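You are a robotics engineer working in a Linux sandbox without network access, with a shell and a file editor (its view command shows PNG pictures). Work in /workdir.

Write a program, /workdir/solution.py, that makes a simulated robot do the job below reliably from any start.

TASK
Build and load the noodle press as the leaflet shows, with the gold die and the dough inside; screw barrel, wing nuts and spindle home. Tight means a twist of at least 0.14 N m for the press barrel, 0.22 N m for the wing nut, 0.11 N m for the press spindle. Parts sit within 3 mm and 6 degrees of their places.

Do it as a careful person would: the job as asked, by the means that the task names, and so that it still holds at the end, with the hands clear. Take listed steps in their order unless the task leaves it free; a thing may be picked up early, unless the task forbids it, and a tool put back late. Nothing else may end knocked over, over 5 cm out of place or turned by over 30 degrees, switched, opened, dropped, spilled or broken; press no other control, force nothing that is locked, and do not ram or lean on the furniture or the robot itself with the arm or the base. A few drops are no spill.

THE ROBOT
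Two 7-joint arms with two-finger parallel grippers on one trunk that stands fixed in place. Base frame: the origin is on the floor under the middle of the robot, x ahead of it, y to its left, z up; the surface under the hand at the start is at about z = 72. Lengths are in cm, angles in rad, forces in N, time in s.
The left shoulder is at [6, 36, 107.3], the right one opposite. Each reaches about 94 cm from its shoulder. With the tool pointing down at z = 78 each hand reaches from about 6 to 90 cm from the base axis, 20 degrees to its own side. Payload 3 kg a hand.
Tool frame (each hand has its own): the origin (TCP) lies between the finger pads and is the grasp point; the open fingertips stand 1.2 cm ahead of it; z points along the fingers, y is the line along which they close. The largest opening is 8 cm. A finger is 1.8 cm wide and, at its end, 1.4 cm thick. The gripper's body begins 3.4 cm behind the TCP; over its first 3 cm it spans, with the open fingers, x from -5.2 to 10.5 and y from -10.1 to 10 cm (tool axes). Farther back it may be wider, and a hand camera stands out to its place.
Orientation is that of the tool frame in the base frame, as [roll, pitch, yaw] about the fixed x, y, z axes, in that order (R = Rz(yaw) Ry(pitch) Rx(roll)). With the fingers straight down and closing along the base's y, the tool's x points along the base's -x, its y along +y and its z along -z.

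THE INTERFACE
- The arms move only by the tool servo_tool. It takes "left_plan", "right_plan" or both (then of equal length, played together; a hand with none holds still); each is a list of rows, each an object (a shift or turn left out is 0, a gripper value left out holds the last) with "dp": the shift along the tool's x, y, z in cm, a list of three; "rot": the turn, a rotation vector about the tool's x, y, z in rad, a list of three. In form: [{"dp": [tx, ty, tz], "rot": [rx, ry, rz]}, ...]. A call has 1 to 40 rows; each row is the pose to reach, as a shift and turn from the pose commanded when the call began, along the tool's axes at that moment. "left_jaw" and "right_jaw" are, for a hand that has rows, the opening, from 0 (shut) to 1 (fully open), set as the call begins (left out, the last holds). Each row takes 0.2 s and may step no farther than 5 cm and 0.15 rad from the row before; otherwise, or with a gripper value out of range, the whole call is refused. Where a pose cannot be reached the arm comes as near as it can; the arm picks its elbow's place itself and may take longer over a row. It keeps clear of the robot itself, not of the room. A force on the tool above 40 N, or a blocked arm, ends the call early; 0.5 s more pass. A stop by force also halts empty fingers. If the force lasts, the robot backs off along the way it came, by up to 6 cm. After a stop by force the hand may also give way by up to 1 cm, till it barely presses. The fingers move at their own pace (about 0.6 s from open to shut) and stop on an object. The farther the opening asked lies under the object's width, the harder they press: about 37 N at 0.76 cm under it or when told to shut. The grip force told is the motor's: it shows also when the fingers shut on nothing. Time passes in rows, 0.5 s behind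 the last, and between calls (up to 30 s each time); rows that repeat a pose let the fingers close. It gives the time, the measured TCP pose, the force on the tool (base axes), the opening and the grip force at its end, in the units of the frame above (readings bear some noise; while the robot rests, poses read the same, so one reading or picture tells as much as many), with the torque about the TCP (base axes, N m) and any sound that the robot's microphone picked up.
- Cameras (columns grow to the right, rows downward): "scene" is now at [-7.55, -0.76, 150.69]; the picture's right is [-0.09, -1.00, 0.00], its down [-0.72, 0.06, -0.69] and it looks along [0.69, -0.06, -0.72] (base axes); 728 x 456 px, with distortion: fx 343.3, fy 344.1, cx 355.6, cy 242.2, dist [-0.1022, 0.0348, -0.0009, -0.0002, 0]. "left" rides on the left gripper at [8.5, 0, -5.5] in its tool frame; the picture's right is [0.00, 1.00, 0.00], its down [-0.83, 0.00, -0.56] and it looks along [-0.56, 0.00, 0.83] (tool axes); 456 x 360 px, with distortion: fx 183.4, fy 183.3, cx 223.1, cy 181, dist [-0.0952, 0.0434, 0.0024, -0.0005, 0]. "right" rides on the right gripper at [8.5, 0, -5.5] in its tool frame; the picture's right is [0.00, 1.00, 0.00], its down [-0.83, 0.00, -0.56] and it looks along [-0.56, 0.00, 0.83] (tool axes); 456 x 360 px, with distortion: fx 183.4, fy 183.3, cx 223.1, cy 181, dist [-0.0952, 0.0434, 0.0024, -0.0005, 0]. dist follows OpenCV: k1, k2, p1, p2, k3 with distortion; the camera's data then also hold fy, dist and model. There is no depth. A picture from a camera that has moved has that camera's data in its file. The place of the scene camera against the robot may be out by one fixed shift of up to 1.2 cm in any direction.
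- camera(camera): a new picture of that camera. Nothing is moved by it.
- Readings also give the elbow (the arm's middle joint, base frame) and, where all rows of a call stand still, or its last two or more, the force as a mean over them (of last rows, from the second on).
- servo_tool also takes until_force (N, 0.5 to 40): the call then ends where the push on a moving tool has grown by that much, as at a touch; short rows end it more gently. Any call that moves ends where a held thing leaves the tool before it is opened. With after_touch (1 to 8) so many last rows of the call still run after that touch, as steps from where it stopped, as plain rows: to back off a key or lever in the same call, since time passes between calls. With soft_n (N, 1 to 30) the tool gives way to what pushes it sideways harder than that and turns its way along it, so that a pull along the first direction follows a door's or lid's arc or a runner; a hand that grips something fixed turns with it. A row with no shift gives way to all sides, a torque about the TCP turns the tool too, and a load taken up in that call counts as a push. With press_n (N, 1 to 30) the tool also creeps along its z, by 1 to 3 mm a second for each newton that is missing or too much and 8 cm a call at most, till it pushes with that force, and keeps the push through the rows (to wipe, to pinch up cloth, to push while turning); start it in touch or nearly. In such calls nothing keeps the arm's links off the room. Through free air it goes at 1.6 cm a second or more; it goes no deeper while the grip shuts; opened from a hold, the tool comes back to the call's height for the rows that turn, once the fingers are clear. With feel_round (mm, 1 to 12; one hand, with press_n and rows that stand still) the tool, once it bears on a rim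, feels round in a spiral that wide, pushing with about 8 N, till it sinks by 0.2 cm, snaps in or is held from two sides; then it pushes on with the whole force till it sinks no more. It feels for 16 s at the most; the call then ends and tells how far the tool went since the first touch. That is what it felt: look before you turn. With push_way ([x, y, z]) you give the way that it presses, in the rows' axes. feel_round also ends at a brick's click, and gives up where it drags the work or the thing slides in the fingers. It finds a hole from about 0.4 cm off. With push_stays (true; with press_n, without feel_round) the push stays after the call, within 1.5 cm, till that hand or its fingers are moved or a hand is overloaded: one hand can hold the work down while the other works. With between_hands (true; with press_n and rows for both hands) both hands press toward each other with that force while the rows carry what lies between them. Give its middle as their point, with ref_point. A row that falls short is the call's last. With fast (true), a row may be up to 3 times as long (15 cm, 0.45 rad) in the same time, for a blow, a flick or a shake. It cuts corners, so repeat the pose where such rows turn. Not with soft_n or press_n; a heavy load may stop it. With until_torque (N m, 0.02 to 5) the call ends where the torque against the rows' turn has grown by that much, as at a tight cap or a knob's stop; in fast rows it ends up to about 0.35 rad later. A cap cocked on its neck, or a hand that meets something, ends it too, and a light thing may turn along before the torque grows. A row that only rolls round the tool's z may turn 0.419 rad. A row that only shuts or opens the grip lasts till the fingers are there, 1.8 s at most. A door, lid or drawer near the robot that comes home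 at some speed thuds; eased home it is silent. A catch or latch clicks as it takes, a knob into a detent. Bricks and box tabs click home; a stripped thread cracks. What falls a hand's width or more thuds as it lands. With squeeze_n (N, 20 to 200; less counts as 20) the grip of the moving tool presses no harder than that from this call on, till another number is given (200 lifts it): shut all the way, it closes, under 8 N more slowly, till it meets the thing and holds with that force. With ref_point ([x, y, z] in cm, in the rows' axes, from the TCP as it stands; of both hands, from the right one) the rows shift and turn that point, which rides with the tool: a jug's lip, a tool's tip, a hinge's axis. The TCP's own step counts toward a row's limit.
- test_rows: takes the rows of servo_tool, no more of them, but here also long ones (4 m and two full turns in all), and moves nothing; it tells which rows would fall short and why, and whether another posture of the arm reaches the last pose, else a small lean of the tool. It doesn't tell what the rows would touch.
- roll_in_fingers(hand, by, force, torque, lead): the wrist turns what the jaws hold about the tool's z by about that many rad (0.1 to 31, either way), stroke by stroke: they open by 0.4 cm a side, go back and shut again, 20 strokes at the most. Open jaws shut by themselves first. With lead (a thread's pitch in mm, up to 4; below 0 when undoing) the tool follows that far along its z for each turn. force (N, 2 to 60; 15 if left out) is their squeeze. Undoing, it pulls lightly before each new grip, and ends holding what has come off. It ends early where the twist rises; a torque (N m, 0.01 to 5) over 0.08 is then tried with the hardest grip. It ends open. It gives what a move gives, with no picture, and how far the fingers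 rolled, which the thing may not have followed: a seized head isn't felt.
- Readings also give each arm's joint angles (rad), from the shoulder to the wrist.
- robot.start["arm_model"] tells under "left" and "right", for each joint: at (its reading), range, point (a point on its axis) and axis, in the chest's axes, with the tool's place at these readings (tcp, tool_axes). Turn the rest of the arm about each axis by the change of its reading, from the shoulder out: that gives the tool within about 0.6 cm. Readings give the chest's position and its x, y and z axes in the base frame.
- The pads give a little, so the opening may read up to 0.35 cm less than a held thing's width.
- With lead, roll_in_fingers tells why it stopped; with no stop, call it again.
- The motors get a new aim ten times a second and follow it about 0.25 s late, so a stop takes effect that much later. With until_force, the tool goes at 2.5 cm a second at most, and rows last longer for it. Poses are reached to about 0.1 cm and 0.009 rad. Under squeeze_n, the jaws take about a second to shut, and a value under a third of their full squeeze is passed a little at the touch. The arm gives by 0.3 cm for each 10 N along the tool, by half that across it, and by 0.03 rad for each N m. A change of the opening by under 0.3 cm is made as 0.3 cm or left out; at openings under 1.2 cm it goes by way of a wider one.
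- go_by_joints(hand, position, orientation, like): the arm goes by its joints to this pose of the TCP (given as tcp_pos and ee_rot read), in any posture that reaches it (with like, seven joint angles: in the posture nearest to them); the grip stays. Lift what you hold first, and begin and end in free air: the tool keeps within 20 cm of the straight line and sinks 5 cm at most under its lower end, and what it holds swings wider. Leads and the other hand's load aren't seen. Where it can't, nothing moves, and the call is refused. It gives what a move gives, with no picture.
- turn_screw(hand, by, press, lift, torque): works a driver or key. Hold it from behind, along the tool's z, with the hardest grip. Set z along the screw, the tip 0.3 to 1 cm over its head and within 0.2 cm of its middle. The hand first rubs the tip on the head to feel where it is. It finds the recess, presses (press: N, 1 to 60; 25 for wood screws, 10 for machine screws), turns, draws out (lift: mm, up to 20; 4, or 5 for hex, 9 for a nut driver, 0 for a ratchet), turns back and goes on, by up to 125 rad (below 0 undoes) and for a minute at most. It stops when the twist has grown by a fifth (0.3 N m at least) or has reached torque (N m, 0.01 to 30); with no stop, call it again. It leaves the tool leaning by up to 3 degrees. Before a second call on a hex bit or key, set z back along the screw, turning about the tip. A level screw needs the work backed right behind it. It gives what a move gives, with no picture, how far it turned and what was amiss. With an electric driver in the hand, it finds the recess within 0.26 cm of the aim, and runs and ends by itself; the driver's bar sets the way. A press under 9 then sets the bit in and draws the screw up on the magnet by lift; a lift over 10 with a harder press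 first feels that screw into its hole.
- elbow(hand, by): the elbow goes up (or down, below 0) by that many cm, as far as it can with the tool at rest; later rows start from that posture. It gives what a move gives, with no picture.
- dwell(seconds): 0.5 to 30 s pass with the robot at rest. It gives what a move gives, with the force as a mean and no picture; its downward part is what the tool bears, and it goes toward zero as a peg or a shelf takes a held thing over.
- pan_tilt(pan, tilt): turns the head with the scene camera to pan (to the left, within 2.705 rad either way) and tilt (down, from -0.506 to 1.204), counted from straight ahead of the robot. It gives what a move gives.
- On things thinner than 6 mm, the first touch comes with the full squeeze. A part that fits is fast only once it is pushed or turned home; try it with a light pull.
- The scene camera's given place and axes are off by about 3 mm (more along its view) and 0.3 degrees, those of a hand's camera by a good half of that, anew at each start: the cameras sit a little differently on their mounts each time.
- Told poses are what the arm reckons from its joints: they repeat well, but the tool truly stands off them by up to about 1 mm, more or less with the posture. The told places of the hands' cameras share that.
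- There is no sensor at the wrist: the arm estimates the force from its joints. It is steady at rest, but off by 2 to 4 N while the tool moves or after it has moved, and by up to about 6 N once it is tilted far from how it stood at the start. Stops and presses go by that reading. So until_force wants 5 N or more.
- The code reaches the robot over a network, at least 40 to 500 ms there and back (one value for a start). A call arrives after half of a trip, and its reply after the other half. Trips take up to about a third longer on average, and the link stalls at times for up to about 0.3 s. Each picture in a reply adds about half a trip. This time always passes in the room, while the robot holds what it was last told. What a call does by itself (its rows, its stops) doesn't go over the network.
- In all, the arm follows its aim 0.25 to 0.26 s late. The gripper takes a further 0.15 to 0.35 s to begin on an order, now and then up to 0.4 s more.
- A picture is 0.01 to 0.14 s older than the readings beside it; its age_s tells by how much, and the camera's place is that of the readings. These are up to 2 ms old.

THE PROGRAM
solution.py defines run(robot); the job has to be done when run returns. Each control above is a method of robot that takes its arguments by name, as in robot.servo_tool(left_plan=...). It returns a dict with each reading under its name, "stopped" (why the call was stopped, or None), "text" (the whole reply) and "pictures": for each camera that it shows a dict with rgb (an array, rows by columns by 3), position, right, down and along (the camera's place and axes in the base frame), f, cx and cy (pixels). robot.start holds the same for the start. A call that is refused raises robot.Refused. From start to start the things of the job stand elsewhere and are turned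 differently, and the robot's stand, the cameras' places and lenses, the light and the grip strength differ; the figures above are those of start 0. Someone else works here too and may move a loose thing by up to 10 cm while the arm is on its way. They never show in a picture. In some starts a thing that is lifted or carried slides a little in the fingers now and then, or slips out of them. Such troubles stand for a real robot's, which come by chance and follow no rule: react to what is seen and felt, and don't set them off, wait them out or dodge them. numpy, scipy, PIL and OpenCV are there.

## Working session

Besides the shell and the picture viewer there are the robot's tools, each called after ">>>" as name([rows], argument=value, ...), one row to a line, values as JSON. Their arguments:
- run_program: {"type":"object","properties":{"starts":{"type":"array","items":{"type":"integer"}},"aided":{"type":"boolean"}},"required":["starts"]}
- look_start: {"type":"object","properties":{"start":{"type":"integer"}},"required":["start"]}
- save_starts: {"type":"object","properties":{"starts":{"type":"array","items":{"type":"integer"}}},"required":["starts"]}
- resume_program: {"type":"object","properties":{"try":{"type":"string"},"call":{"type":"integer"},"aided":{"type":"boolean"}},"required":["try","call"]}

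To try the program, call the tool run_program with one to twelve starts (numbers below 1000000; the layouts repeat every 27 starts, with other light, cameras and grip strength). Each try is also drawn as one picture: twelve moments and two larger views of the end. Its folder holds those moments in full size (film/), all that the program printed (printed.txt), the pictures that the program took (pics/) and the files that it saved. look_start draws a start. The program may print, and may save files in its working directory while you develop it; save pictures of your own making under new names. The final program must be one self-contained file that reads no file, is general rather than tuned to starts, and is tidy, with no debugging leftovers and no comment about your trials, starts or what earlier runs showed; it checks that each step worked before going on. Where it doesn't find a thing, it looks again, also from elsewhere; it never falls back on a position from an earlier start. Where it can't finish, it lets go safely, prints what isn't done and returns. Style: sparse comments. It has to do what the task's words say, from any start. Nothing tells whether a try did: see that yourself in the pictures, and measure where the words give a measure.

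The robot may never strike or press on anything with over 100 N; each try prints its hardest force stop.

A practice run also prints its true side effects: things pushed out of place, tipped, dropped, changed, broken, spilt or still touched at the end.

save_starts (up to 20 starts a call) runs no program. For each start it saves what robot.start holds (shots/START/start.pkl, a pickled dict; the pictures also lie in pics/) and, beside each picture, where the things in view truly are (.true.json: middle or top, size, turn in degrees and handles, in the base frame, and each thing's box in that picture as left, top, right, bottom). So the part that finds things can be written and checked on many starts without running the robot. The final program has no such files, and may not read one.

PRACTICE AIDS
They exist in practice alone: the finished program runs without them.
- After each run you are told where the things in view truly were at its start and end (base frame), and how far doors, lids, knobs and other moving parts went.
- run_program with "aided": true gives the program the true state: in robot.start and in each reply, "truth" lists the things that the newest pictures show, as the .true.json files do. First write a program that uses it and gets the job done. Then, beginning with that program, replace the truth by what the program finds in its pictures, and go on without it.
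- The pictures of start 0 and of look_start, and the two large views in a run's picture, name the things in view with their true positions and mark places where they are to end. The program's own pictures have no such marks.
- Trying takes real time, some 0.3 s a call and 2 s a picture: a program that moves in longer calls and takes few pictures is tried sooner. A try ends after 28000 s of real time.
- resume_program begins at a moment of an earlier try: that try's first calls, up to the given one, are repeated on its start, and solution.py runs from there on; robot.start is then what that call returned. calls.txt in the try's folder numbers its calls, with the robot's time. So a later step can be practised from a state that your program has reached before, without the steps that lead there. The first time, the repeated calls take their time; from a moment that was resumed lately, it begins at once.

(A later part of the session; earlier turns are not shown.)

>>> run_program(starts=[16,17,33,11,2,4,8,10], aided=true)

```text
start 16: the program ran to its end; ended at 1960 s after 1068 calls; force stops 1, the hardest at 40 N; side effects: none; picture: runs/036_start16/film.png
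truly, at the start (base frame, cm): press bridge middle [82.0, 13.5, 74.6], turned -90.0 degrees; round-hole die middle [64.0, 9.0, 73.1], turned -90.0 degrees; noodle cup middle [64.8, -37.9, 74.4], turned -3.0 degrees; noodle dough roll middle [67.9, -16.2, 74.2], turned 104.0 degrees; piston middle [74.8, -32.7, 74.1], turned -163.0 degrees; press yoke middle [73.0, 13.5, 74.4], turned -90.0 degrees; press barrel middle [80.1, -39.4, 75.5], turned -177.0 degrees; wing nut middle [69.3, 7.1, 73.4], turned -88.0 degrees; wing nut middle [69.3, -23.4, 73.4], turned 53.0 degrees; press spindle middle [88.8, -43.4, 73.9], turned 33.0 degrees; ribbon die middle [64.0, 17.0, 73.1], turned -90.0 degrees; press stand middle [77.5, -8.0, 81.7], turned -90.0 degrees; noodle press kit board middle [73.0, -8.0, 73.7], turned -90.0 degrees
truly, at the end (base frame, cm): press bridge middle [77.5, -7.9, 80.0], turned 85.0 degrees; noodle cup middle [77.4, -7.8, 75.4], turned -159.0 degrees; piston middle [77.5, -7.9, 85.9], turned -148.0 degrees; press yoke middle [77.6, -7.9, 88.8], turned -94.0 degrees; press barrel middle [77.5, -7.9, 83.1], turned 42.0 degrees; wing nut middle [63.1, 9.4, 73.6], turned 165.0 degrees; wing nut middle [77.0, -14.9, 90.4], turned -174.0 degrees; press spindle middle [88.8, -43.4, 73.9], turned 33.0 degrees; pasta roller crank middle [26.9, -84.9, 88.2], turned to -0.0 degrees (shut 0.0, open 360.0)
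truly, parts that move: pasta roller crank turns from 0 (shut) to 360 (open) degrees: -0 at the start, -0 to -0 on the way, -0 at the end
nut: the nut could not be taken the right way
nut: the nut could not be taken the right way
nut: the nut could not be taken the right way
nut: the nut could not be taken the right way
nut: the nut could not be taken the right way
nut: the nut could not be taken the right way
nut: the nut slipped in the fingers
Not done: nut, spindle
end at 1959 s

start 17: the program ran to its end; ended at 2494 s after 1268 calls; force stops 3, the hardest at 40 N; side effects: none; picture: runs/036_start17/film.png
truly, at the start (base frame, cm): press bridge middle [82.0, 13.5, 74.6], turned -90.0 degrees; round-hole die middle [66.4, 3.2, 73.1], turned 54.0 degrees; noodle cup middle [64.1, -31.0, 74.4], turned -99.0 degrees; noodle dough roll middle [60.8, -15.8, 74.2], turned 168.0 degrees; piston middle [75.7, -26.9, 74.1], turned 135.0 degrees; press yoke middle [64.2, 11.2, 73.2], turned 1.0 degrees; press barrel middle [69.4, -39.5, 75.5], turned 27.0 degrees; wing nut middle [67.8, -8.6, 73.4], turned -56.0 degrees; wing nut middle [76.6, -32.4, 73.4], turned 150.0 degrees; press spindle middle [85.9, -29.4, 74.5], turned 179.0 degrees; ribbon die middle [64.0, 17.0, 73.1], turned -90.0 degrees; noodle press kit board middle [73.0, -8.0, 73.7], turned -90.0 degrees; press stand middle [77.5, -8.0, 81.7], turned -90.0 degrees
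truly, at the end (base frame, cm): press bridge middle [77.3, -8.0, 80.0], turned -95.0 degrees; noodle cup middle [77.2, -7.9, 75.4], turned 110.0 degrees; piston middle [77.3, -7.9, 85.9], turned 166.0 degrees; press yoke middle [77.2, -8.1, 88.8], turned 85.0 degrees; press barrel middle [77.3, -8.0, 83.1], turned -117.0 degrees; wing nut middle [77.9, -1.0, 90.4], turned 16.0 degrees; wing nut middle [76.7, -15.0, 90.4], turned 171.0 degrees; press spindle middle [85.9, -29.4, 74.5], turned 179.0 degrees
piston: the fingers did not close on the piston as planned
nut: the nut slipped in the fingers
nut: the nut could not be taken the right way
nut: the nut slipped in the fingers
nut: the fingers did not close on the nut as planned
nut: the fingers did not close on the nut as planned
nut: the nut slipped in the fingers
nut: the nut could not be taken the right way
nut: the nut could not be taken the right way
nut: the nut could not be taken the right way
spindle: the fingers did not get down beside the spindle
spindle: the fingers did not get down beside the spindle
spindle: the fingers did not get down beside the spindle
spindle: the fingers did not get down beside the spindle
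spindle: the fingers did not get down beside the spindle
spindle: the fingers did not get down beside the spindle
spindle: the fingers did not get down beside the spindle
Not done: spindle
end at 2494 s

start 33: the program ran to its end; ended at 974 s after 478 calls; force stops 0; side effects: none; picture: runs/036_start33/film.png
truly, at the start (base frame, cm): press bridge middle [82.0, 18.5, 74.6], turned -90.0 degrees; round-hole die middle [68.6, 11.6, 73.1], turned -84.0 degrees; noodle cup middle [66.7, -18.4, 74.4], turned 114.0 degrees; noodle dough roll middle [64.6, -38.9, 73.6], turned -96.0 degrees; piston middle [74.7, -29.7, 74.1], turned -58.0 degrees; press yoke middle [64.2, 15.6, 73.8], turned -180.0 degrees; press barrel middle [75.5, -18.2, 75.5], turned -142.0 degrees; wing nut middle [64.0, 5.9, 73.4], turned 12.0 degrees; wing nut middle [59.2, -36.3, 72.8], turned -173.0 degrees; press spindle middle [85.5, -24.4, 74.5], turned -155.0 degrees; ribbon die middle [64.0, 22.0, 73.1], turned -90.0 degrees; press stand middle [77.5, -3.0, 81.7], turned -90.0 degrees; noodle press kit board middle [73.0, -3.0, 73.7], turned -90.0 degrees
truly, at the end (base frame, cm): press bridge middle [77.4, -3.1, 80.0], turned 82.0 degrees; noodle cup middle [77.4, -3.1, 75.4], turned -72.0 degrees; piston middle [77.4, -3.1, 85.9], turned -25.0 degrees; press yoke middle [77.5, -3.1, 88.8], turned 82.0 degrees; press barrel middle [77.4, -3.1, 83.1], turned 53.0 degrees; wing nut middle [76.5, -10.1, 90.4], turned 175.0 degrees; wing nut middle [78.4, 3.8, 90.4], turned -136.0 degrees; press spindle middle [77.5, -3.1, 90.6], turned 61.0 degrees; pasta roller crank middle [26.9, -79.9, 88.2], turned to -0.0 degrees (shut 0.0, open 360.0)
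truly, parts that move: pasta roller crank turns from 0 (shut) to 360 (open) degrees: -0 at the start, -0 to -0 on the way, -0 at the end
die: the die slipped in the fingers
die: the die slipped in the fingers
nut: the nut slipped in the fingers
The press is built and loaded.
end at 973 s

start 11: the program ran to its end; ended at 1038 s after 447 calls; force stops 0; side effects: none; picture: runs/036_start11/film.png
truly, at the start (base frame, cm): press bridge middle [82.0, 18.5, 74.6], turned -90.0 degrees; round-hole die middle [86.9, 3.6, 73.1], turned 170.0 degrees; noodle cup middle [70.6, -30.3, 74.4], turned 71.0 degrees; noodle dough roll middle [58.3, -23.2, 74.2], turned -2.0 degrees; piston middle [75.5, -20.8, 74.1], turned 13.0 degrees; press yoke middle [73.0, 18.5, 74.4], turned -90.0 degrees; press barrel middle [89.1, -14.6, 75.3], turned -90.0 degrees; wing nut middle [69.3, 11.4, 73.4], turned -89.0 degrees; wing nut middle [81.9, -19.7, 73.4], turned -173.0 degrees; press spindle middle [69.3, -22.7, 74.5], turned 87.0 degrees; ribbon die middle [64.0, 22.0, 73.1], turned -90.0 degrees; press stand middle [77.5, -3.0, 81.7], turned -90.0 degrees; noodle press kit board middle [73.0, -3.0, 73.7], turned -90.0 degrees
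truly, at the end (base frame, cm): press bridge middle [75.7, -5.2, 80.0], turned 101.0 degrees; noodle cup middle [75.7, -5.3, 75.4], turned -65.0 degrees; piston middle [75.8, -5.3, 85.9], turned 34.0 degrees; press yoke middle [75.7, -5.2, 88.8], turned -79.0 degrees; press barrel middle [75.7, -5.2, 83.1], turned 107.0 degrees; wing nut middle [74.4, 1.6, 90.4], turned 160.0 degrees; wing nut middle [77.1, -12.1, 90.4], turned 169.0 degrees; press spindle middle [75.7, -5.2, 90.6], turned 5.0 degrees; pasta roller crank middle [26.9, -79.9, 88.2], turned to -0.0 degrees (shut 0.0, open 360.0)
truly, parts that move: pasta roller crank turns from 0 (shut) to 360 (open) degrees: -0 at the start, -0 to -0 on the way, -0 at the end
The press is built and loaded.
end at 1038 s

start 2: the program ran to its end; ended at 937 s after 463 calls; force stops 0; side effects: none; picture: runs/036_start2/film.png
truly, at the start (base frame, cm): press bridge middle [64.5, 14.8, 74.4], turned -97.0 degrees; round-hole die middle [64.0, 14.0, 73.1], turned -90.0 degrees; noodle cup middle [85.4, -34.6, 74.4], turned 100.0 degrees; noodle dough roll middle [56.6, -29.9, 73.9], turned -96.0 degrees; piston middle [57.1, -16.5, 73.9], turned 149.0 degrees; press yoke middle [80.0, 17.7, 74.4], turned -92.0 degrees; press barrel middle [74.5, -31.8, 75.5], turned -108.0 degrees; wing nut middle [63.3, -1.1, 73.4], turned -176.0 degrees; wing nut middle [86.9, -9.3, 73.4], turned -165.0 degrees; press spindle middle [91.2, -16.2, 73.4], turned -34.0 degrees; ribbon die middle [64.0, 22.0, 73.1], turned -90.0 degrees; noodle press kit board middle [73.0, -3.0, 73.7], turned -90.0 degrees; press stand middle [77.5, -3.0, 81.7], turned -90.0 degrees
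truly, at the end (base frame, cm): press bridge middle [75.0, -2.1, 80.0], turned 73.0 degrees; noodle cup middle [75.0, -2.1, 75.4], turned -64.0 degrees; piston middle [75.0, -2.1, 85.9], turned 143.0 degrees; press yoke middle [75.1, -2.0, 88.8], turned -107.0 degrees; press barrel middle [75.0, -2.1, 83.1], turned 90.0 degrees; wing nut middle [73.0, -8.8, 90.4], turned 179.0 degrees; wing nut middle [77.1, 4.6, 90.4], turned -139.0 degrees; press spindle middle [75.1, -2.0, 90.6], turned -47.0 degrees; pasta roller crank middle [26.9, -79.9, 88.2], turned to -0.0 degrees (shut 0.0, open 360.0)
truly, parts that move: pasta roller crank turns from 0 (shut) to 360 (open) degrees: -0 at the start, -0 to -0 on the way, -0 at the end
The press is built and loaded.
end at 937 s

start 4: the program ran to its end; ended at 779 s after 438 calls; force stops 0; side effects: none; picture: runs/036_start4/film.png
truly, at the start (base frame, cm): press bridge middle [82.0, 13.5, 74.6], turned -90.0 degrees; round-hole die middle [62.4, 0.1, 73.1], turned 101.0 degrees; noodle cup middle [70.8, -41.3, 74.2], turned -74.0 degrees; noodle dough roll middle [73.1, -31.5, 74.2], turned 106.0 degrees; piston middle [56.9, -26.1, 73.8], turned 178.0 degrees; press yoke middle [65.8, 5.4, 73.2], turned -87.0 degrees; press barrel middle [89.0, -11.6, 75.4], turned 101.0 degrees; wing nut middle [87.3, -4.2, 73.4], turned 174.0 degrees; wing nut middle [59.9, -16.1, 73.4], turned -155.0 degrees; press spindle middle [61.8, -8.7, 74.5], turned -58.0 degrees; ribbon die middle [64.0, 17.0, 73.1], turned -90.0 degrees; noodle press kit board middle [73.0, -8.0, 73.7], turned -90.0 degrees; press stand middle [77.5, -8.0, 81.7], turned -90.0 degrees
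truly, at the end (base frame, cm): press bridge middle [75.8, -9.3, 80.0], turned 95.0 degrees; noodle cup middle [75.8, -9.3, 75.4], turned 165.0 degrees; noodle dough roll middle [72.6, -31.6, 74.2], turned 115.0 degrees; piston middle [56.9, -26.1, 73.8], turned 178.0 degrees; press yoke middle [65.0, 4.9, 73.2], turned -96.0 degrees; press barrel middle [75.8, -9.3, 83.1], turned 136.0 degrees; wing nut middle [60.7, -32.5, 73.4], turned 82.0 degrees; wing nut middle [60.2, -16.0, 73.4], turned -155.0 degrees; press spindle middle [61.8, -8.6, 74.5], turned -58.0 degrees; pasta roller crank middle [26.9, -84.9, 88.2], turned to -0.0 degrees (shut 0.0, open 360.0)
truly, parts that move: pasta roller crank turns from 0 (shut) to 360 (open) degrees: -0 at the start, -0 to -0 on the way, -0 at the end
preparation: the fingers did not get down beside the barrel
preparation: the fingers did not get down beside the barrel
preparation: the fingers did not get down beside the barrel
barrel: the arm did not get there
barrel: the arm did not get there
barrel: the arm did not get there
dough: the dough slipped out of the fingers
dough: the dough slipped out of the fingers
dough: the dough slipped out of the fingers
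dough: the dough slipped out of the fingers
dough: the dough slipped out of the fingers
dough: the dough slipped out of the fingers
dough: the dough slipped out of the fingers
Not done: dough, piston, yoke, nut, nut, spindle
end at 778 s

start 8: the program ran to its end; ended at 785 s after 309 calls; force stops 3, the hardest at 40 N; side effects: none; picture: runs/036_start8/film.png
truly, at the start (base frame, cm): press bridge middle [82.0, 23.5, 74.6], turned -90.0 degrees; round-hole die middle [73.2, 21.8, 73.1], turned 156.0 degrees; noodle cup middle [70.0, -26.5, 74.4], turned 54.0 degrees; noodle dough roll middle [85.0, -35.5, 73.6], turned -170.0 degrees; piston middle [62.4, -12.1, 74.1], turned -114.0 degrees; press yoke middle [89.7, 13.7, 72.9], turned 84.0 degrees; press barrel middle [61.0, -24.6, 75.5], turned -76.0 degrees; wing nut middle [69.6, 1.1, 73.4], turned -90.0 degrees; wing nut middle [74.6, -15.8, 73.4], turned -3.0 degrees; press spindle middle [85.4, -14.9, 74.5], turned -117.0 degrees; ribbon die middle [64.0, 27.0, 73.1], turned -90.0 degrees; press stand middle [77.5, 2.0, 81.7], turned -90.0 degrees; noodle press kit board middle [73.0, 2.0, 73.7], turned -90.0 degrees
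truly, at the end (base frame, cm): press bridge middle [73.8, 2.8, 80.0], turned 62.0 degrees; noodle cup middle [73.8, 2.8, 75.4], turned -152.0 degrees; piston middle [73.8, 2.7, 85.9], turned -120.0 degrees; press yoke middle [91.1, 11.2, 72.6], turned 99.0 degrees; press barrel middle [73.8, 2.8, 83.1], turned 112.0 degrees; wing nut middle [69.9, -8.6, 73.4], turned 139.0 degrees; wing nut middle [74.9, -15.8, 73.4], turned -2.0 degrees; press spindle middle [85.3, -14.8, 74.5], turned -117.0 degrees; ribbon die middle [63.9, 27.0, 73.1], turned -90.0 degrees; table drawer twelve middle [21.7, -70.3, 67.1], slid to 0.0 (shut 0.0, open 27.0)
truly, parts that move: table drawer twelve slides from 0 (shut) to 270 (open) mm: 0 at the start, 0 to 0 on the way, 0 at the end
preparation: there is no way to take the nut
preparation: there is no way to take the nut
preparation: there is no way to take the nut
yoke: the fingers did not close on the yoke as planned
yoke: the fingers did not close on the yoke as planned
yoke: the fingers did not close on the yoke as planned
yoke: the fingers did not close on the yoke as planned
yoke: the fingers did not close on the yoke as planned
yoke: the fingers did not close on the yoke as planned
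yoke: the fingers did not close on the yoke as planned
Not done: yoke, nut, nut, spindle
end at 784 s

start 10: the program ran to its end; ended at 698 s after 361 calls; force stops 0; side effects: none; picture: runs/036_start10/film.png
truly, at the start (base frame, cm): press bridge middle [82.0, 18.5, 74.6], turned -90.0 degrees; round-hole die middle [67.9, -0.1, 73.1], turned -175.0 degrees; noodle cup middle [60.8, -28.8, 74.4], turned -52.0 degrees; noodle dough roll middle [60.6, -10.0, 74.2], turned 176.0 degrees; piston middle [68.8, -34.5, 74.1], turned 101.0 degrees; press yoke middle [69.1, 16.6, 74.3], turned -35.0 degrees; press barrel middle [89.9, -32.8, 75.2], turned 19.0 degrees; wing nut middle [64.4, 5.7, 73.4], turned 82.0 degrees; wing nut middle [59.1, -36.3, 72.7], turned -34.0 degrees; press spindle middle [76.5, -30.0, 74.5], turned 163.0 degrees; ribbon die middle [64.0, 22.0, 73.1], turned -90.0 degrees; noodle press kit board middle [73.0, -3.0, 73.7], turned -90.0 degrees; press stand middle [77.5, -3.0, 81.7], turned -90.0 degrees
truly, at the end (base frame, cm): press bridge middle [77.4, -3.2, 80.0], turned 85.0 degrees; noodle cup middle [77.3, -3.2, 75.4], turned 153.0 degrees; piston middle [77.4, -3.2, 85.9], turned 136.0 degrees; press yoke middle [77.4, -3.3, 88.8], turned -94.0 degrees; press barrel middle [77.4, -3.2, 83.1], turned -150.0 degrees; wing nut middle [76.8, -10.2, 90.4], turned -180.0 degrees; wing nut middle [59.1, -36.3, 72.7], turned -34.0 degrees; press spindle middle [76.5, -29.9, 74.5], turned 163.0 degrees; pasta roller crank middle [26.9, -79.9, 88.2], turned to -0.0 degrees (shut 0.0, open 360.0)
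truly, parts that move: pasta roller crank turns from 0 (shut) to 360 (open) degrees: -0 at the start, -0 to -0 on the way, -0 at the end
nut: the arm did not get there
nut: the arm did not get there
nut: the arm did not get there
nut: the arm did not get there
nut: the arm did not get there
nut: the arm did not get there
nut: the arm did not get there
Not done: nut, spindle
end at 698 s
```

```bash
cd /workdir; grep -n "" runs/036_start10/log.txt | tail -40 | cut -c1-220
```

```text
151: 610 #289 v60 stroke nut 29.27 0.04 1.92 0.10  [-0.06  0.05  0.62] [1.2, 0.6, -1.5]
152:   > stop: stopped in row 11 (right hand): the torque grew by the amount asked; the commanded pose is now the measured one
153: 617 #291 v60 stroke nut 32.42 0.24 1.76 5.40 11 (right hand): the torque grew by the amoun [0.04 0.06 0.66] [0.2, 1.3, -1.0]
154: 619 #293 v60 more screw 1.11 1.66 25.80 0.47
155: 622 #296 v61 stand stand 0.74 [77.3  -3.31 72.61] t0 y-94.5 ERR [-0.1  -0.11] t0 y86 146.61
156: 622 #296 v61 seated nut 0.55 [ 76.76 -10.11  90.52] t0 ERR [-0.04  0.09  0.12] t0 y-180 [0.   0.18 0.07]
157:== nut at call 296
158:   > ['left hand out of reach, approached as far as the arm can: row 3 (row 3: joint 1 at its end (1 is at the shoulder); short by 1.6 cm and 0.0 rad)']
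159:   > ['left hand out of reach, approached as far as the arm can: row 2 (row 2: joint 1 at its end (1 is at the shoulder); short by 2.7 cm and 0.0 rad)']
160:   > ['left hand out of reach, approached as far as the arm can: row 1 (row 1: joint 1 at its end (1 is at the shoulder); short by 2.5 cm and 0.0 rad)']
161:!! nut: the arm did not get there
162:== nut at call 313
163:   > ['left hand out of reach, approached as far as the arm can: row 3 (row 3: joint 1 at its end (1 is at the shoulder); short by 1.7 cm and 0.0 rad)']
164:   > ['left hand out of reach, approached as far as the arm can: row 2 (row 2: joint 1 at its end (1 is at the shoulder); short by 2.5 cm and 0.0 rad)']
165:   > ['left hand out of reach, approached as far as the arm can: row 2 (row 2: joint 1 at its end (1 is at the shoulder); short by 2.4 cm and 0.0 rad)']
166:!! nut: the arm did not get there
167:== nut at call 321
168:   > ['left hand out of reach, approached as far as the arm can: row 3 (row 3: joint 1 at its end (1 is at the shoulder); short by 1.6 cm and 0.0 rad)']
169:   > ['left hand out of reach, approached as far as the arm can: row 1 (row 1: joint 1 at its end (1 is at the shoulder); short by 2.4 cm and 0.0 rad)']
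170:   > ['left hand out of reach, approached as far as the arm can: row 2 (row 2: joint 1 at its end (1 is at the shoulder); short by 2.5 cm and 0.0 rad)']
171:!! nut: the arm did not get there
172:   > ['left hand out of reach, approached as far as the arm can: row 3 (row 3: joint 1 at its end (1 is at the shoulder); short by 1.8 cm and 0.0 rad)']
173:   > ['left hand out of reach, approached as far as the arm can: row 2 (row 2: joint 1 at its end (1 is at the shoulder); short by 2.7 cm and 0.0 rad)']
174:   > ['left hand out of reach, approached as far as the arm can: row 2 (row 2: joint 1 at its end (1 is at the shoulder); short by 2.6 cm and 0.0 rad)']
175:!! nut: the arm did not get there
176:== nut at call 337
177:   > ['left hand out of reach, approached as far as the arm can: row 3 (row 3: joint 1 at its end (1 is at the shoulder); short by 1.6 cm and 0.0 rad)']
178:   > ['left hand out of reach, approached as far as the arm can: row 2 (row 2: joint 1 at its end (1 is at the shoulder); short by 2.6 cm and 0.0 rad)']
179:   > ['left hand out of reach, approached as far as the arm can: row 2 (row 2: joint 1 at its end (1 is at the shoulder); short by 2.5 cm and 0.0 rad)']
180:!! nut: the arm did not get there
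181:   > ['left hand out of reach, approached as far as the arm can: row 3 (row 3: joint 1 at its end (1 is at the shoulder); short by 1.6 cm and 0.0 rad)']
182:   > ['left hand out of reach, approached as far as the arm can: row 2 (row 2: joint 1 at its end (1 is at the shoulder); short by 2.5 cm and 0.0 rad)']
183:   > ['left hand out of reach, approached as far as the arm can: row 1 (row 1: joint 1 at its end (1 is at the shoulder); short by 2.4 cm and 0.0 rad)']
184:!! nut: the arm did not get there
185:== nut at call 353
186:   > ['left hand out of reach, approached as far as the arm can: row 3 (row 3: joint 1 at its end (1 is at the shoulder); short by 1.9 cm and 0.0 rad)']
187:   > ['left hand out of reach, approached as far as the arm can: row 2 (row 2: joint 1 at its end (1 is at the shoulder); short by 2.7 cm and 0.0 rad)']
188:   > ['left hand out of reach, approached as far as the arm can: row 2 (row 2: joint 1 at its end (1 is at the shoulder); short by 2.7 cm and 0.0 rad)']
189:!! nut: the arm did not get there
190:!! Not done: nut, spindle
```

```bash
cd /workdir && grep -n "" runs/036_start4/log.txt | cut -c1-200 | head -150
```

```text
1:  18 #18 v7 survey bridge 1.05 [81.92 13.42 74.56] t0 y-90.0 ERR [-0.08 -0.08 -0.04] t0 y-90
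2:  18 #18 v7 survey yoke 1.09 [65.73  5.32 73.15] t0 y-87.0 ERR [-0.07 -0.08 -0.05] t0 y-87
3:  18 #18 v7 survey cup 1.01 [ 70.77 -41.36  74.24] t10 ERR [-0.03 -0.06  0.04] t10
4:  18 #18 v7 survey piston 0.93 [ 56.84 -26.19  73.86] t15 ERR [-0.06 -0.09  0.06] t16
5:  18 #18 v7 survey die 0.99 [62.32  0.03 73.1 ] t0 ERR [-0.08 -0.07  0.  ] t0
6:  18 #18 v7 survey spindle 0.54 [61.7  -8.75 74.53] t90 ERR [-0.1  -0.05  0.03] t90 y-58
7:  18 #18 v7 survey ribbon die 1.09 [63.93 16.92 73.1 ] t0 ERR [-0.07 -0.08  0.  ] t0
8:  18 #18 v7 survey barrel 0.64 [ 88.86 -11.73  75.13] t16 ERR [-0.14 -0.13 -0.27] t12
9:  18 #18 v7 survey dough 0.92 [ 73.03 -31.57  74.2 ] t0 ERR [-0.07 -0.07  0.  ] t0
10:  18 #18 v7 survey nut 0.77 [ 59.87 -16.23  73.41] t93 ERR [-0.03 -0.13  0.01] t90 y-155
11:  18 #18 v7 survey nut 0.68 [87.3  -4.24 73.36] t89 ERR [ 0.   -0.04 -0.04] t90 y174
12:  50 #20 v8 stand stand 0.66 [77.48 -7.89 72.6 ] t0 y-90.0 ERR [-0.02  0.11] t0 y-90 235.61
13:  60 #26 v8 shift stand 1.26 [-2.6, -3.8, -9.0] [ 0.19 -0.32  0.53] [-0.06 -4.17 -0.  ]
14:  67 #32 v10 stand stand 0.21 [ 76.97 -12.25  72.52] t0 y-85.4 ERR [-0.03  0.65] t0 y-85 717.53
15:  71 #34 v11 look barrel 0.86 [ 89.04 -11.55  75.6 ] t10 ERR [0.04 0.05 0.2 ] t12
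16:  73 #36 v12 look barrel 0.79 [ 89.   -11.58  75.53] t12 ERR [0.   0.02 0.13] t12
17:  73 #36 v12 both barrel 0.82 [ 89.02 -11.56  75.54] t11 ERR [0.02 0.04 0.14] t12
18:  73 #36 v12 move barrel 12.02 [ 89.02 -11.56  75.54] t11 right hold((0, 0, 0), 4.0, 'seat') [ 66.92 -24.02  77.8 ]
19:   > stop: stopped in row 12 (right hand): the arm was blocked (hand on something outside); the commanded pose is now the measured one
20:   > stop: stopped in row 5 (right hand): the arm was blocked (hand on something outside); the commanded pose is now the measured one
21:   > stop: stopped in row 6 (right hand): the arm was blocked (hand on something outside); the commanded pose is now the measured one
22:!! preparation: the fingers did not get down beside the barrel
23:  87 #43 v13 look barrel 0.86 [ 89.05 -11.54  75.59] t10 ERR [0.05 0.06 0.19] t12
24:  89 #45 v14 look barrel 0.78 [ 88.98 -11.55  75.55] t13 ERR [-0.02  0.05  0.15] t12
25:  89 #45 v14 both barrel 0.82 [ 89.03 -11.56  75.51] t11 ERR [0.03 0.04 0.11] t12
26:  89 #45 v14 move barrel 11.69 [ 89.03 -11.56  75.51] t11 right hold((0, 0, 0), 4.0, 'seat') [73.42  3.53 77.8 ]
27:   > stop: stopped in row 12 (right hand): the arm was blocked (hand on something outside); the commanded pose is now the measured one
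28:   > stop: stopped in row 5 (right hand): the arm was blocked (hand on something outside); the commanded pose is now the measured one
29:   > stop: stopped in row 6 (right hand): the arm was blocked (hand on something outside); the commanded pose is now the measured one
30:!! preparation: the fingers did not get down beside the barrel
31: 102 #52 v15 look barrel 0.84 [ 89.04 -11.54  75.57] t10 ERR [0.04 0.06 0.17] t12
32: 105 #54 v16 look barrel 0.79 [ 89.01 -11.54  75.57] t12 ERR [0.01 0.06 0.17] t12
33: 105 #54 v16 both barrel 0.82 [ 89.02 -11.55  75.51] t11 ERR [0.02 0.05 0.11] t12
34: 105 #54 v16 move barrel 11.77 [ 89.02 -11.55  75.51] t11 right hold((0, 0, 0), 4.0, 'seat') [73.42  3.53 77.8 ]
35:   > stop: stopped in row 11 (right hand): the arm was blocked (hand on something outside); the commanded pose is now the measured one
36:   > stop: stopped in row 5 (right hand): the arm was blocked (hand on something outside); the commanded pose is now the measured one
37:   > stop: stopped in row 5 (right hand): the arm was blocked (hand on something outside); the commanded pose is now the measured one
38:!! preparation: the fingers did not get down beside the barrel
39: 136 #77 v24 again bridge 1.06 [81.94 13.43 74.55] t0 y-90.0 ERR [-0.06 -0.07 -0.05] t0 y-90
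40: 136 #77 v24 again yoke 1.10 [65.75  5.32 73.16] t0 y-87.0 ERR [-0.05 -0.08 -0.04] t0 y-87
41: 136 #77 v24 again cup 1.00 [ 70.81 -41.36  74.29] t11 ERR [ 0.01 -0.06  0.09] t10
42: 136 #77 v24 again piston 0.93 [ 56.86 -26.2   73.83] t14 ERR [-0.04 -0.1   0.03] t16
43: 136 #77 v24 again die 0.99 [62.35  0.03 73.1 ] t0 ERR [-0.05 -0.07  0.  ] t0
44: 136 #77 v24 again spindle 0.54 [61.74 -8.76 74.53] t90 ERR [-0.06 -0.06  0.03] t90 y-58
45: 136 #77 v24 again ribbon die 1.09 [63.96 16.92 73.1 ] t0 ERR [-0.04 -0.08  0.  ] t0
46: 136 #77 v24 again barrel 0.67 [ 88.89 -11.71  75.15] t17 ERR [-0.11 -0.11 -0.25] t12
47: 136 #77 v24 again dough 0.93 [ 73.08 -31.59  74.2 ] t0 ERR [-0.02 -0.09  0.  ] t0
48: 136 #77 v24 again nut 0.85 [ 60.19 -16.08  73.42] t90 ERR [-0.01 -0.08  0.02] t90 y-155
49: 136 #77 v24 again nut 0.67 [87.49 -4.24 73.42] t90 ERR [-0.21 -0.04  0.02] t90 y174
50: 174 #81 v25 look barrel 0.83 [ 89.11 -11.48  75.55] t10 ERR [0.11 0.12 0.15] t12
51: 177 #83 v26 look barrel 0.79 [ 88.98 -11.51  75.55] t13 ERR [-0.02  0.09  0.15] t12
52: 177 #83 v26 both barrel 0.81 [ 89.05 -11.53  75.45] t11 ERR [0.05 0.07 0.05] t12
53: 177 #83 v26 move barrel 11.53 [ 89.05 -11.53  75.45] t11 right hold((0, 0, 0), 4.0, 'seat') [73.42  3.53 77.8 ]
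54: 185 #86 v26 grip barrel 3.98 36.00 [ 0.01  0.04 -0.04]
55: 202 #93 v27 stand stand 0.70 [ 77.17 -12.77  72.6 ] t0 y-84.3 ERR [-0.03  0.13] t0 y-84 212.76
56: 213 #99 v27 shift stand 1.29 [0.4, 6.2, -7.1] [0.03 0.48 0.59] [-2.07  2.54 -0.  ]
57: 221 #105 v29 stand stand 0.67 [75.89 -9.17 72.62] t0 y-76.8 ERR [-0.01  0.03] t0 y-77 701.71
58: 225 #107 v30 look nut 0.86 [87.65 -4.13 73.42] t90 ERR [-0.05  0.07  0.02] t90 y174
59: 227 #109 v31 look nut 0.93 [87.67 -4.13 73.42] t90 ERR [-0.03  0.07  0.02] t90 y174
60: 227 #109 v31 both nut 0.90 [87.66 -4.13 73.42] t90 ERR [-0.04  0.07  0.02] t90 y174
61: 227 #109 v31 move nut 25.48 [87.66 -4.13 73.42] t90 right hold((0, 0, -0.25), 1.56, '') [ 60.17 -32.7   74.21]
62: 236 #113 v31 grip nut 1.05 36.00 [0.17 0.08 0.16]
63:== cup at call 119
64: 256 #122 v32 look cup 0.95 [ 70.72 -41.16  74.34] t9 ERR [-0.08  0.14  0.14] t10
65: 258 #124 v33 look cup 0.96 [ 70.74 -41.19  74.28] t9 ERR [-0.06  0.11  0.08] t10
66: 258 #124 v33 both cup 0.95 [ 70.74 -41.18  74.31] t9 ERR [-0.06  0.12  0.11] t10
67: 258 #124 v33 move cup 1.20 [ 70.74 -41.18  74.31] t9 right hold((0, 0, 0), 5.5, 'seat') [ 66.92 -35.62  75.45]
68: 266 #127 v33 grip cup 5.75 17.50 [ 0.   -0.07  0.05]
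69: 276 #134 v34 look cup 0.91 [ 66.84 -35.63  74.4 ] t0 ERR [-0.16  0.07  0.  ] t0
70: 278 #136 v35 look cup 0.87 [ 66.88 -35.64  74.4 ] t0 ERR [-0.12  0.06  0.  ] t0
71: 278 #136 v35 both cup 0.89 [ 66.87 -35.63  74.4 ] t0 ERR [-0.13  0.07  0.  ] t0
72: 278 #136 v35 move cup 0.75 [ 66.87 -35.63  74.4 ] t0 right hold((0, 0, 0), 5.5, 'seat') False
73: 285 #139 v35 grip cup 5.68 17.90 [-0.06 -0.07 -0.03]
74: 291 #142 v36 held cup 0.56 [76.   -9.26 77.79] t0 ERR [-0.1   0.04 -0.01] t0 161.48 [-0.   -0.02 -0.01] 0.99
75: 291 #142 v36 stand stand 0.74 [75.83 -9.26 72.65] t0 y-76.8 ERR [-0.07 -0.06] t0 y-77 269.35
76: 296 #146 v36 lower cup 0.05 [75.83 -9.18 75.44] t0 [-1.3, 0.1, 4.0]
77: 299 #149 v37 stand stand 0.78 [75.83 -9.27 72.66] t0 y-76.7 ERR [-0.07 -0.07] t0 y-77 324.28
78: 299 #149 v37 seated cup 0.94 [75.84 -9.25 75.38] t1 ERR [-0.06 -0.05 -0.02] t0 [ 0.01  0.02 -0.02]
79:== bridge at call 149
80: 307 #152 v38 look bridge 1.05 [82.02 13.39 74.54] t0 y-90.1 ERR [ 0.02 -0.11 -0.06] t0 y-90
81: 310 #154 v39 look bridge 1.05 [81.98 13.46 74.51] t0 y-90.0 ERR [-0.02 -0.04 -0.09] t0 y-90
82: 310 #154 v39 both bridge 1.05 [81.99 13.44 74.51] t0 y-90.0 ERR [-0.01 -0.06 -0.09] t0 y-90
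83: 310 #154 v39 move bridge 15.14 [81.99 13.44 74.51] t0 y-90.0 left hold((0, 0, 0), 5.8, '') [ 64.32 -21.12  74.14]
84: 318 #157 v39 grip bridge 5.78 36.30 [ 0.02 -0.06 -0.1 ]
85: 338 #165 v40 look bridge 1.05 [ 64.42 -21.03  73.38] t0 y-105.0 ERR [ 0.02 -0.03 -0.02] t0 y-105
86: 341 #167 v41 look bridge 1.06 [ 64.42 -21.04  73.39] t0 y-105.0 ERR [ 0.02 -0.04 -0.01] t0 y-105
87: 341 #167 v41 both bridge 1.06 [ 64.42 -21.04  73.39] t0 y-105.0 ERR [ 0.02 -0.04 -0.01] t0 y-105
88: 341 #167 v41 move bridge 0.00 [ 64.42 -21.04  73.39] t0 y-105.0 right hold((0, -2.03, 0), 1.75, 'seat') False
89: 350 #170 v41 grip bridge 1.77 36.00 [ 0.07  0.04 -0.01]
90: 354 #173 v42 held bridge 0.73 [75.74 -9.15 93.69] t0 y-76.5 ERR [-0.06  0.05 -0.01] t0 y-76 153.65 [-0.08  0.02  0.06] 0.97
91: 354 #173 v42 stand stand 0.00 [75.83 -9.27 72.6 ] t0 y-76.7 ERR [-0.07 -0.07] t0 y-77 0.00
92: 363 #176 v42 lower bridge -0.04 [75.85 -9.23 79.96] t0 y-76.7 [2.0, 2.4, 1.2]
93: 366 #179 v43 stand stand 0.69 [75.88 -9.22 72.61] t0 y-76.9 ERR [-0.02 -0.02] t0 y-77 169.79
94: 366 #179 v43 seated bridge 0.86 [75.84 -9.2  79.96] t0 y-76.8 ERR [ 0.04  0.   -0.04] t0 y-77 [-0.04  0.02 -0.04]
95:== die at call 179
96: 370 #181 v44 look die 0.52 [62.48  0.04 73.1 ] t0 ERR [ 0.08 -0.06  0.  ] t0
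97: 372 #183 v45 look die 0.53 [62.46  0.06 73.1 ] t0 ERR [ 0.06 -0.04  0.  ] t0
98: 372 #183 v45 both die 0.52 [62.46  0.06 73.1 ] t0 ERR [ 0.06 -0.04  0.  ] t0
99: 372 #183 v45 move die 2.01 [62.46  0.06 73.1 ] t0 right hold((0, 0, 0), 3.6, 'seat') False
100: 378 #186 v45 grip die 3.47 35.60 [-0.05 -0.02 -0.  ]
101: 383 #189 v46 held die 0.59 [75.81 -9.22 83.31] t2 ERR [ 0.01 -0.02  0.11] t0 38.91 [ 0.04 -0.02 -0.02] 0.53
102: 383 #189 v46 stand stand 0.80 [75.88 -9.32 72.58] t0 y-76.7 ERR [-0.02 -0.12] t0 y-77 165.87
103: 386 #191 v46 lower die 0.35 [75.88 -9.31 81.05] t0 [1.1, 2.1, 2.5]
104: 388 #194 v47 stand stand 0.74 [75.89 -9.32 72.67] t0 y-76.7 ERR [-0.01 -0.12] t0 y-77 212.91
105: 388 #194 v47 seated die 0.98 [75.8  -9.26 80.85] t1 ERR [-0.1   0.04  0.15] t0 [-0.09  0.06  0.15]
106:== barrel at call 194
107:   > ['right hand out of reach, approached as far as the arm can: row 4 (row 4: joint 1 at its end (1 is at the shoulder); short by 1.5 cm and 0.017 rad)']
108:   > ['right hand out of reach, approached as far as the arm can: row 1 (row 1: joint 1 at its end (1 is at the shoulder); short by 3.9 cm and 0.07 rad)']
109:   > ['right hand out of reach, approached as far as the arm can: row 1 (row 1: joint 1 at its end (1 is at the shoulder); short by 3.8 cm and 0.07 rad)']
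110:!! barrel: the arm did not get there
111:   > ['right hand out of reach, approached as far as the arm can: row 1 (row 1: joint 1 at its end (1 is at the shoulder); short by 0.6 cm and 0.0 rad)']
112:== barrel at call 198
113:   > ['right hand out of reach, approached as far as the arm can: row 1 (row 1: joint 1 at its end (1 is at the shoulder); short by 4.0 cm and 0.052 rad)']
114:   > ['right hand out of reach, approached as far as the arm can: row 1 (row 1: joint 1 at its end (1 is at the shoulder); short by 3.9 cm and 0.052 rad)']
115:   > ['right hand out of reach, approached as far as the arm can: row 1 (row 1: joint 1 at its end (1 is at the shoulder); short by 3.9 cm and 0.052 rad)']
116:!! barrel: the arm did not get there
117:   > ['right hand out of reach, approached as far as the arm can: row 1 (row 1: joint 1 at its end (1 is at the shoulder); short by 0.3 cm and 0.0 rad)']
118:== barrel at call 202
119:   > ['right hand out of reach, approached as far as the arm can: row 1 (row 1: joint 1 at its end (1 is at the shoulder); short by 4.0 cm and 0.052 rad)']
120:   > ['right hand out of reach, approached as far as the arm can: row 1 (row 1: joint 1 at its end (1 is at the shoulder); short by 4.0 cm and 0.052 rad)']
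121:   > ['right hand out of reach, approached as far as the arm can: row 1 (row 1: joint 1 at its end (1 is at the shoulder); short by 3.9 cm and 0.035 rad)']
122:!! barrel: the arm did not get there
123:   > ['right hand out of reach, approached as far as the arm can: row 1 (row 1: joint 1 at its end (1 is at the shoulder); short by 1.1 cm and 0.0 rad)']
124: 419 #223 v55 again yoke 1.11 [65.75  5.31 73.14] t0 y-87.0 ERR [-0.05 -0.09 -0.06] t0 y-87
125: 419 #223 v55 again piston 0.93 [ 56.86 -26.19  73.8 ] t14 ERR [-0.04 -0.09 -0.  ] t16
126: 419 #223 v55 again spindle 0.55 [61.75 -8.75 74.53] t90 ERR [-0.05 -0.05  0.03] t90 y-58
127: 419 #223 v55 again ribbon die 1.09 [63.95 16.9  73.1 ] t0 ERR [-0.05 -0.1   0.  ] t0
128: 419 #223 v55 again dough 0.90 [ 73.1  -31.58  74.2 ] t0 ERR [ 0.   -0.08  0.  ] t0
129: 419 #223 v55 again nut 0.85 [ 60.2  -16.08  73.42] t90 ERR [-0.   -0.08  0.02] t90 y-155
130: 419 #223 v55 again barrel 0.88 [73.3   3.45 75.5 ] t0 ERR [-0.1  -0.05  0.  ] t0
131: 419 #223 v55 again nut 0.71 [ 60.73 -32.56  73.42] t90 ERR [ 0.03 -0.06  0.02] t90 y82
132:== barrel at call 223
133: 449 #226 v56 look barrel 0.88 [73.27  3.45 75.5 ] t0 ERR [-0.13 -0.05  0.  ] t0
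134: 452 #228 v57 look barrel 0.82 [73.25  3.5  75.5 ] t0 ERR [-0.15  0.    0.  ] t0
135: 452 #228 v57 both barrel 0.85 [73.26  3.49 75.5 ] t0 ERR [-0.14 -0.01  0.  ] t0
136: 452 #228 v57 move barrel 4.47 [73.26  3.49 75.5 ] t0 right hold((0, 0, 0), 4.0, 'seat') False
137: 460 #231 v57 grip barrel 4.05 36.10 [ 0.02 -0.06 -0.04]
138: 465 #234 v58 held barrel 0.68 [75.98 -9.41 86.21] t0 ERR [-0.02 -0.01  0.01] t1 166.51 [-0.04 -0.02  0.01] 0.88
139: 465 #234 v58 stand stand 0.64 [75.84 -9.3  72.67] t0 y-76.7 ERR [-0.06 -0.1 ] t0 y-77 196.06
140: 470 #238 v58 lower barrel 0.50 [75.82 -9.21 83.6 ] t0 [-2.9, 1.1, 3.4]
141: 470 #238 v58 sweep barrel 2.92 0.67
142: 477 #242 v58 stroke barrel 0.00 0.06 4.05 24.90  [0.13 0.01 3.17] [0.3, -0.4, -2.7]
143: 483 #244 v58 stroke barrel 2.01 0.12 4.08 25.60  [-0.   -0.05  2.99] [-1.5, -2.3, -2.5]
144: 488 #246 v58 stroke barrel 4.06 0.08 4.08 25.80  [-0.02 -0.06  2.89] [-0.5, -2.6, -0.9]
145: 495 #249 v58 stroke barrel 6.09 -0.01 4.08 25.00  [-0.01 -0.03  2.81] [0.1, 1.6, -1.8]
146: 501 #251 v58 stroke barrel 8.12 -0.01 4.05 25.30  [-0.05 -0.05  2.86] [-2.2, -2.1, -1.3]
147: 507 #253 v58 stroke barrel 10.16 -0.01 4.01 25.00  [ 0.03 -0.02  2.86] [-2.4, -0.4, -1.2]
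148: 513 #255 v58 stroke barrel 12.19 0.11 3.94 25.30  [-0.02  0.03  2.77] [-1.5, -1.5, -2.2]
149: 519 #257 v58 stroke barrel 14.22 -0.01 3.94 25.20  [0.01 0.02 2.78] [2.2, -1.4, -4.0]
150: 524 #259 v58 stroke barrel 16.26 0.06 3.98 24.80  [0.01 0.02 2.79] [-0.2, -3.5, -1.8]
```

```bash
cd /workdir && grep -n "" runs/036_start4/log.txt | cut -c1-200 | sed -n 150,200p
```

```text
150: 524 #259 v58 stroke barrel 16.26 0.06 3.98 24.80  [0.01 0.02 2.79] [-0.2, -3.5, -1.8]
151: 529 #262 v58 more screw 0.06 4.01 24.50 0.42
152: 529 #263 v58 more screw 0.08 4.01 25.20 0.42
153: 530 #264 v58 more screw 0.05 4.01 25.60 0.42
154: 531 #265 v58 more screw -0.02 4.01 24.70 0.42
155: 532 #266 v58 more screw 0.08 4.01 25.20 0.42
156: 533 #267 v58 more screw 0.04 4.01 24.90 0.42
157: 533 #268 v58 more screw -0.05 4.01 25.40 0.42
158: 536 #269 v58 stroke barrel 18.29 -0.04 4.01 24.40  [-0.    0.01  2.75] [0.9, -0.4, -0.7]
159: 541 #272 v58 more screw 0.05 4.05 24.80 0.39
160: 542 #273 v58 more screw 0.11 4.05 24.80 0.39
161: 542 #274 v58 more screw 0.15 4.05 24.90 0.39
162: 543 #275 v58 more screw 0.15 4.05 25.00 0.39
163: 544 #276 v58 more screw 0.23 4.05 24.90 0.39
164: 545 #277 v58 more screw 0.30 4.05 24.90 0.39
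165: 545 #278 v58 more screw 0.33 4.05 24.80 0.39
166: 548 #279 v58 stroke barrel 20.32 0.35 4.05 26.10  [0.02 0.05 2.84] [1.9, 1.3, 0.5]
167: 554 #282 v58 more screw 0.38 4.08 25.00 0.42
168: 554 #283 v58 more screw 0.22 4.08 25.60 0.42
169: 555 #284 v58 more screw 0.20 4.08 25.40 0.42
170: 556 #285 v58 more screw 0.22 4.05 24.60 0.42
171: 557 #286 v58 more screw 0.20 4.05 23.50 0.42
172: 557 #287 v58 more screw 0.21 4.01 23.30 0.42
173: 558 #288 v58 more screw 0.14 4.01 22.10 0.42
174: 562 #289 v58 stroke barrel 22.35 0.39 4.05 29.10  [-0.02 -0.    2.77] [-1.0, 0.3, 1.5]
175: 567 #292 v58 more screw 0.34 4.08 25.70 0.45
176: 568 #293 v58 more screw 0.30 4.08 25.80 0.45
177: 569 #294 v58 more screw 0.26 4.05 24.60 0.45
178: 569 #295 v58 more screw 0.24 4.05 25.00 0.45
179: 570 #296 v58 more screw 0.18 4.05 23.90 0.45
180: 571 #297 v58 more screw 0.06 4.01 23.20 0.45
181: 572 #298 v58 more screw 0.09 4.01 22.40 0.45
182:   > stop: stopped in row 9 (right hand): the torque grew by the amount asked; the commanded pose is now the measured one
183: 575 #299 v58 stroke barrel 24.36 0.04 3.98 29.90 9 (right hand): the torque grew by the amount [0.03 0.05 2.78] [0.1, 0.9, -1.7]
184: 577 #301 v58 more screw 0.58 3.98 30.70 0.45
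185: 580 #304 v59 stand stand 0.65 [75.81 -9.29 72.63] t0 y-83.9 ERR [0.01 0.01] t0 y96 170.31
186: 580 #304 v59 seated barrel 0.74 [75.79 -9.32 83.21] t0 ERR [-0.01 -0.02  0.11] t0 [-0.02 -0.03  0.11]
187:== dough at call 304
188: 584 #306 v60 look dough 0.96 [ 73.04 -31.42  74.2 ] t0 ERR [-0.06  0.08  0.  ] t0
189: 586 #308 v61 look dough 0.91 [ 73.03 -31.43  74.2 ] t0 ERR [-0.07  0.07  0.  ] t0
190: 586 #308 v61 both dough 0.93 [ 73.03 -31.43  74.2 ] t0 ERR [-0.07  0.07  0.  ] t0
191: 586 #308 v61 move dough 0.00 [ 73.03 -31.43  74.2 ] t0 right hold((0, 0, 0), 2.78, 'seat') False
192:   > stop: stopped in row 2 (right hand): the held thing left the tool; the commanded pose is now the measured one
193: 594 #312 v61 grip dough 2.18 12.00 [ 0.03 -0.03  0.07]
194: 596 #314 v62 held dough 0.10 [ 73.01 -31.28  78.55] t0 ERR [-0.09  0.32  4.35] t0 43.06 [0.18 0.   0.06] -0.11
195:!! dough: the dough slipped out of the fingers
196: 596 #315 v63 held dough 0.11 [ 73.02 -31.25  78.55] t0 ERR [-0.08  0.35  4.35] t0 42.98 [0.03 0.01 0.  ] -0.09
197: 599 #318 v64 lost dough 0.95 [ 72.96 -31.64  74.2 ] t0 ERR [-0.14 -0.04  0.  ] t0 [np.float64(0.9537251243205277)]
198:== dough at call 318
199: 601 #320 v65 look dough 0.94 [ 72.99 -31.64  74.2 ] t0 ERR [-0.11 -0.04  0.  ] t0
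200: 603 #322 v66 look dough 0.85 [ 72.99 -31.65  74.2 ] t0 ERR [-0.11 -0.05  0.  ] t0
```

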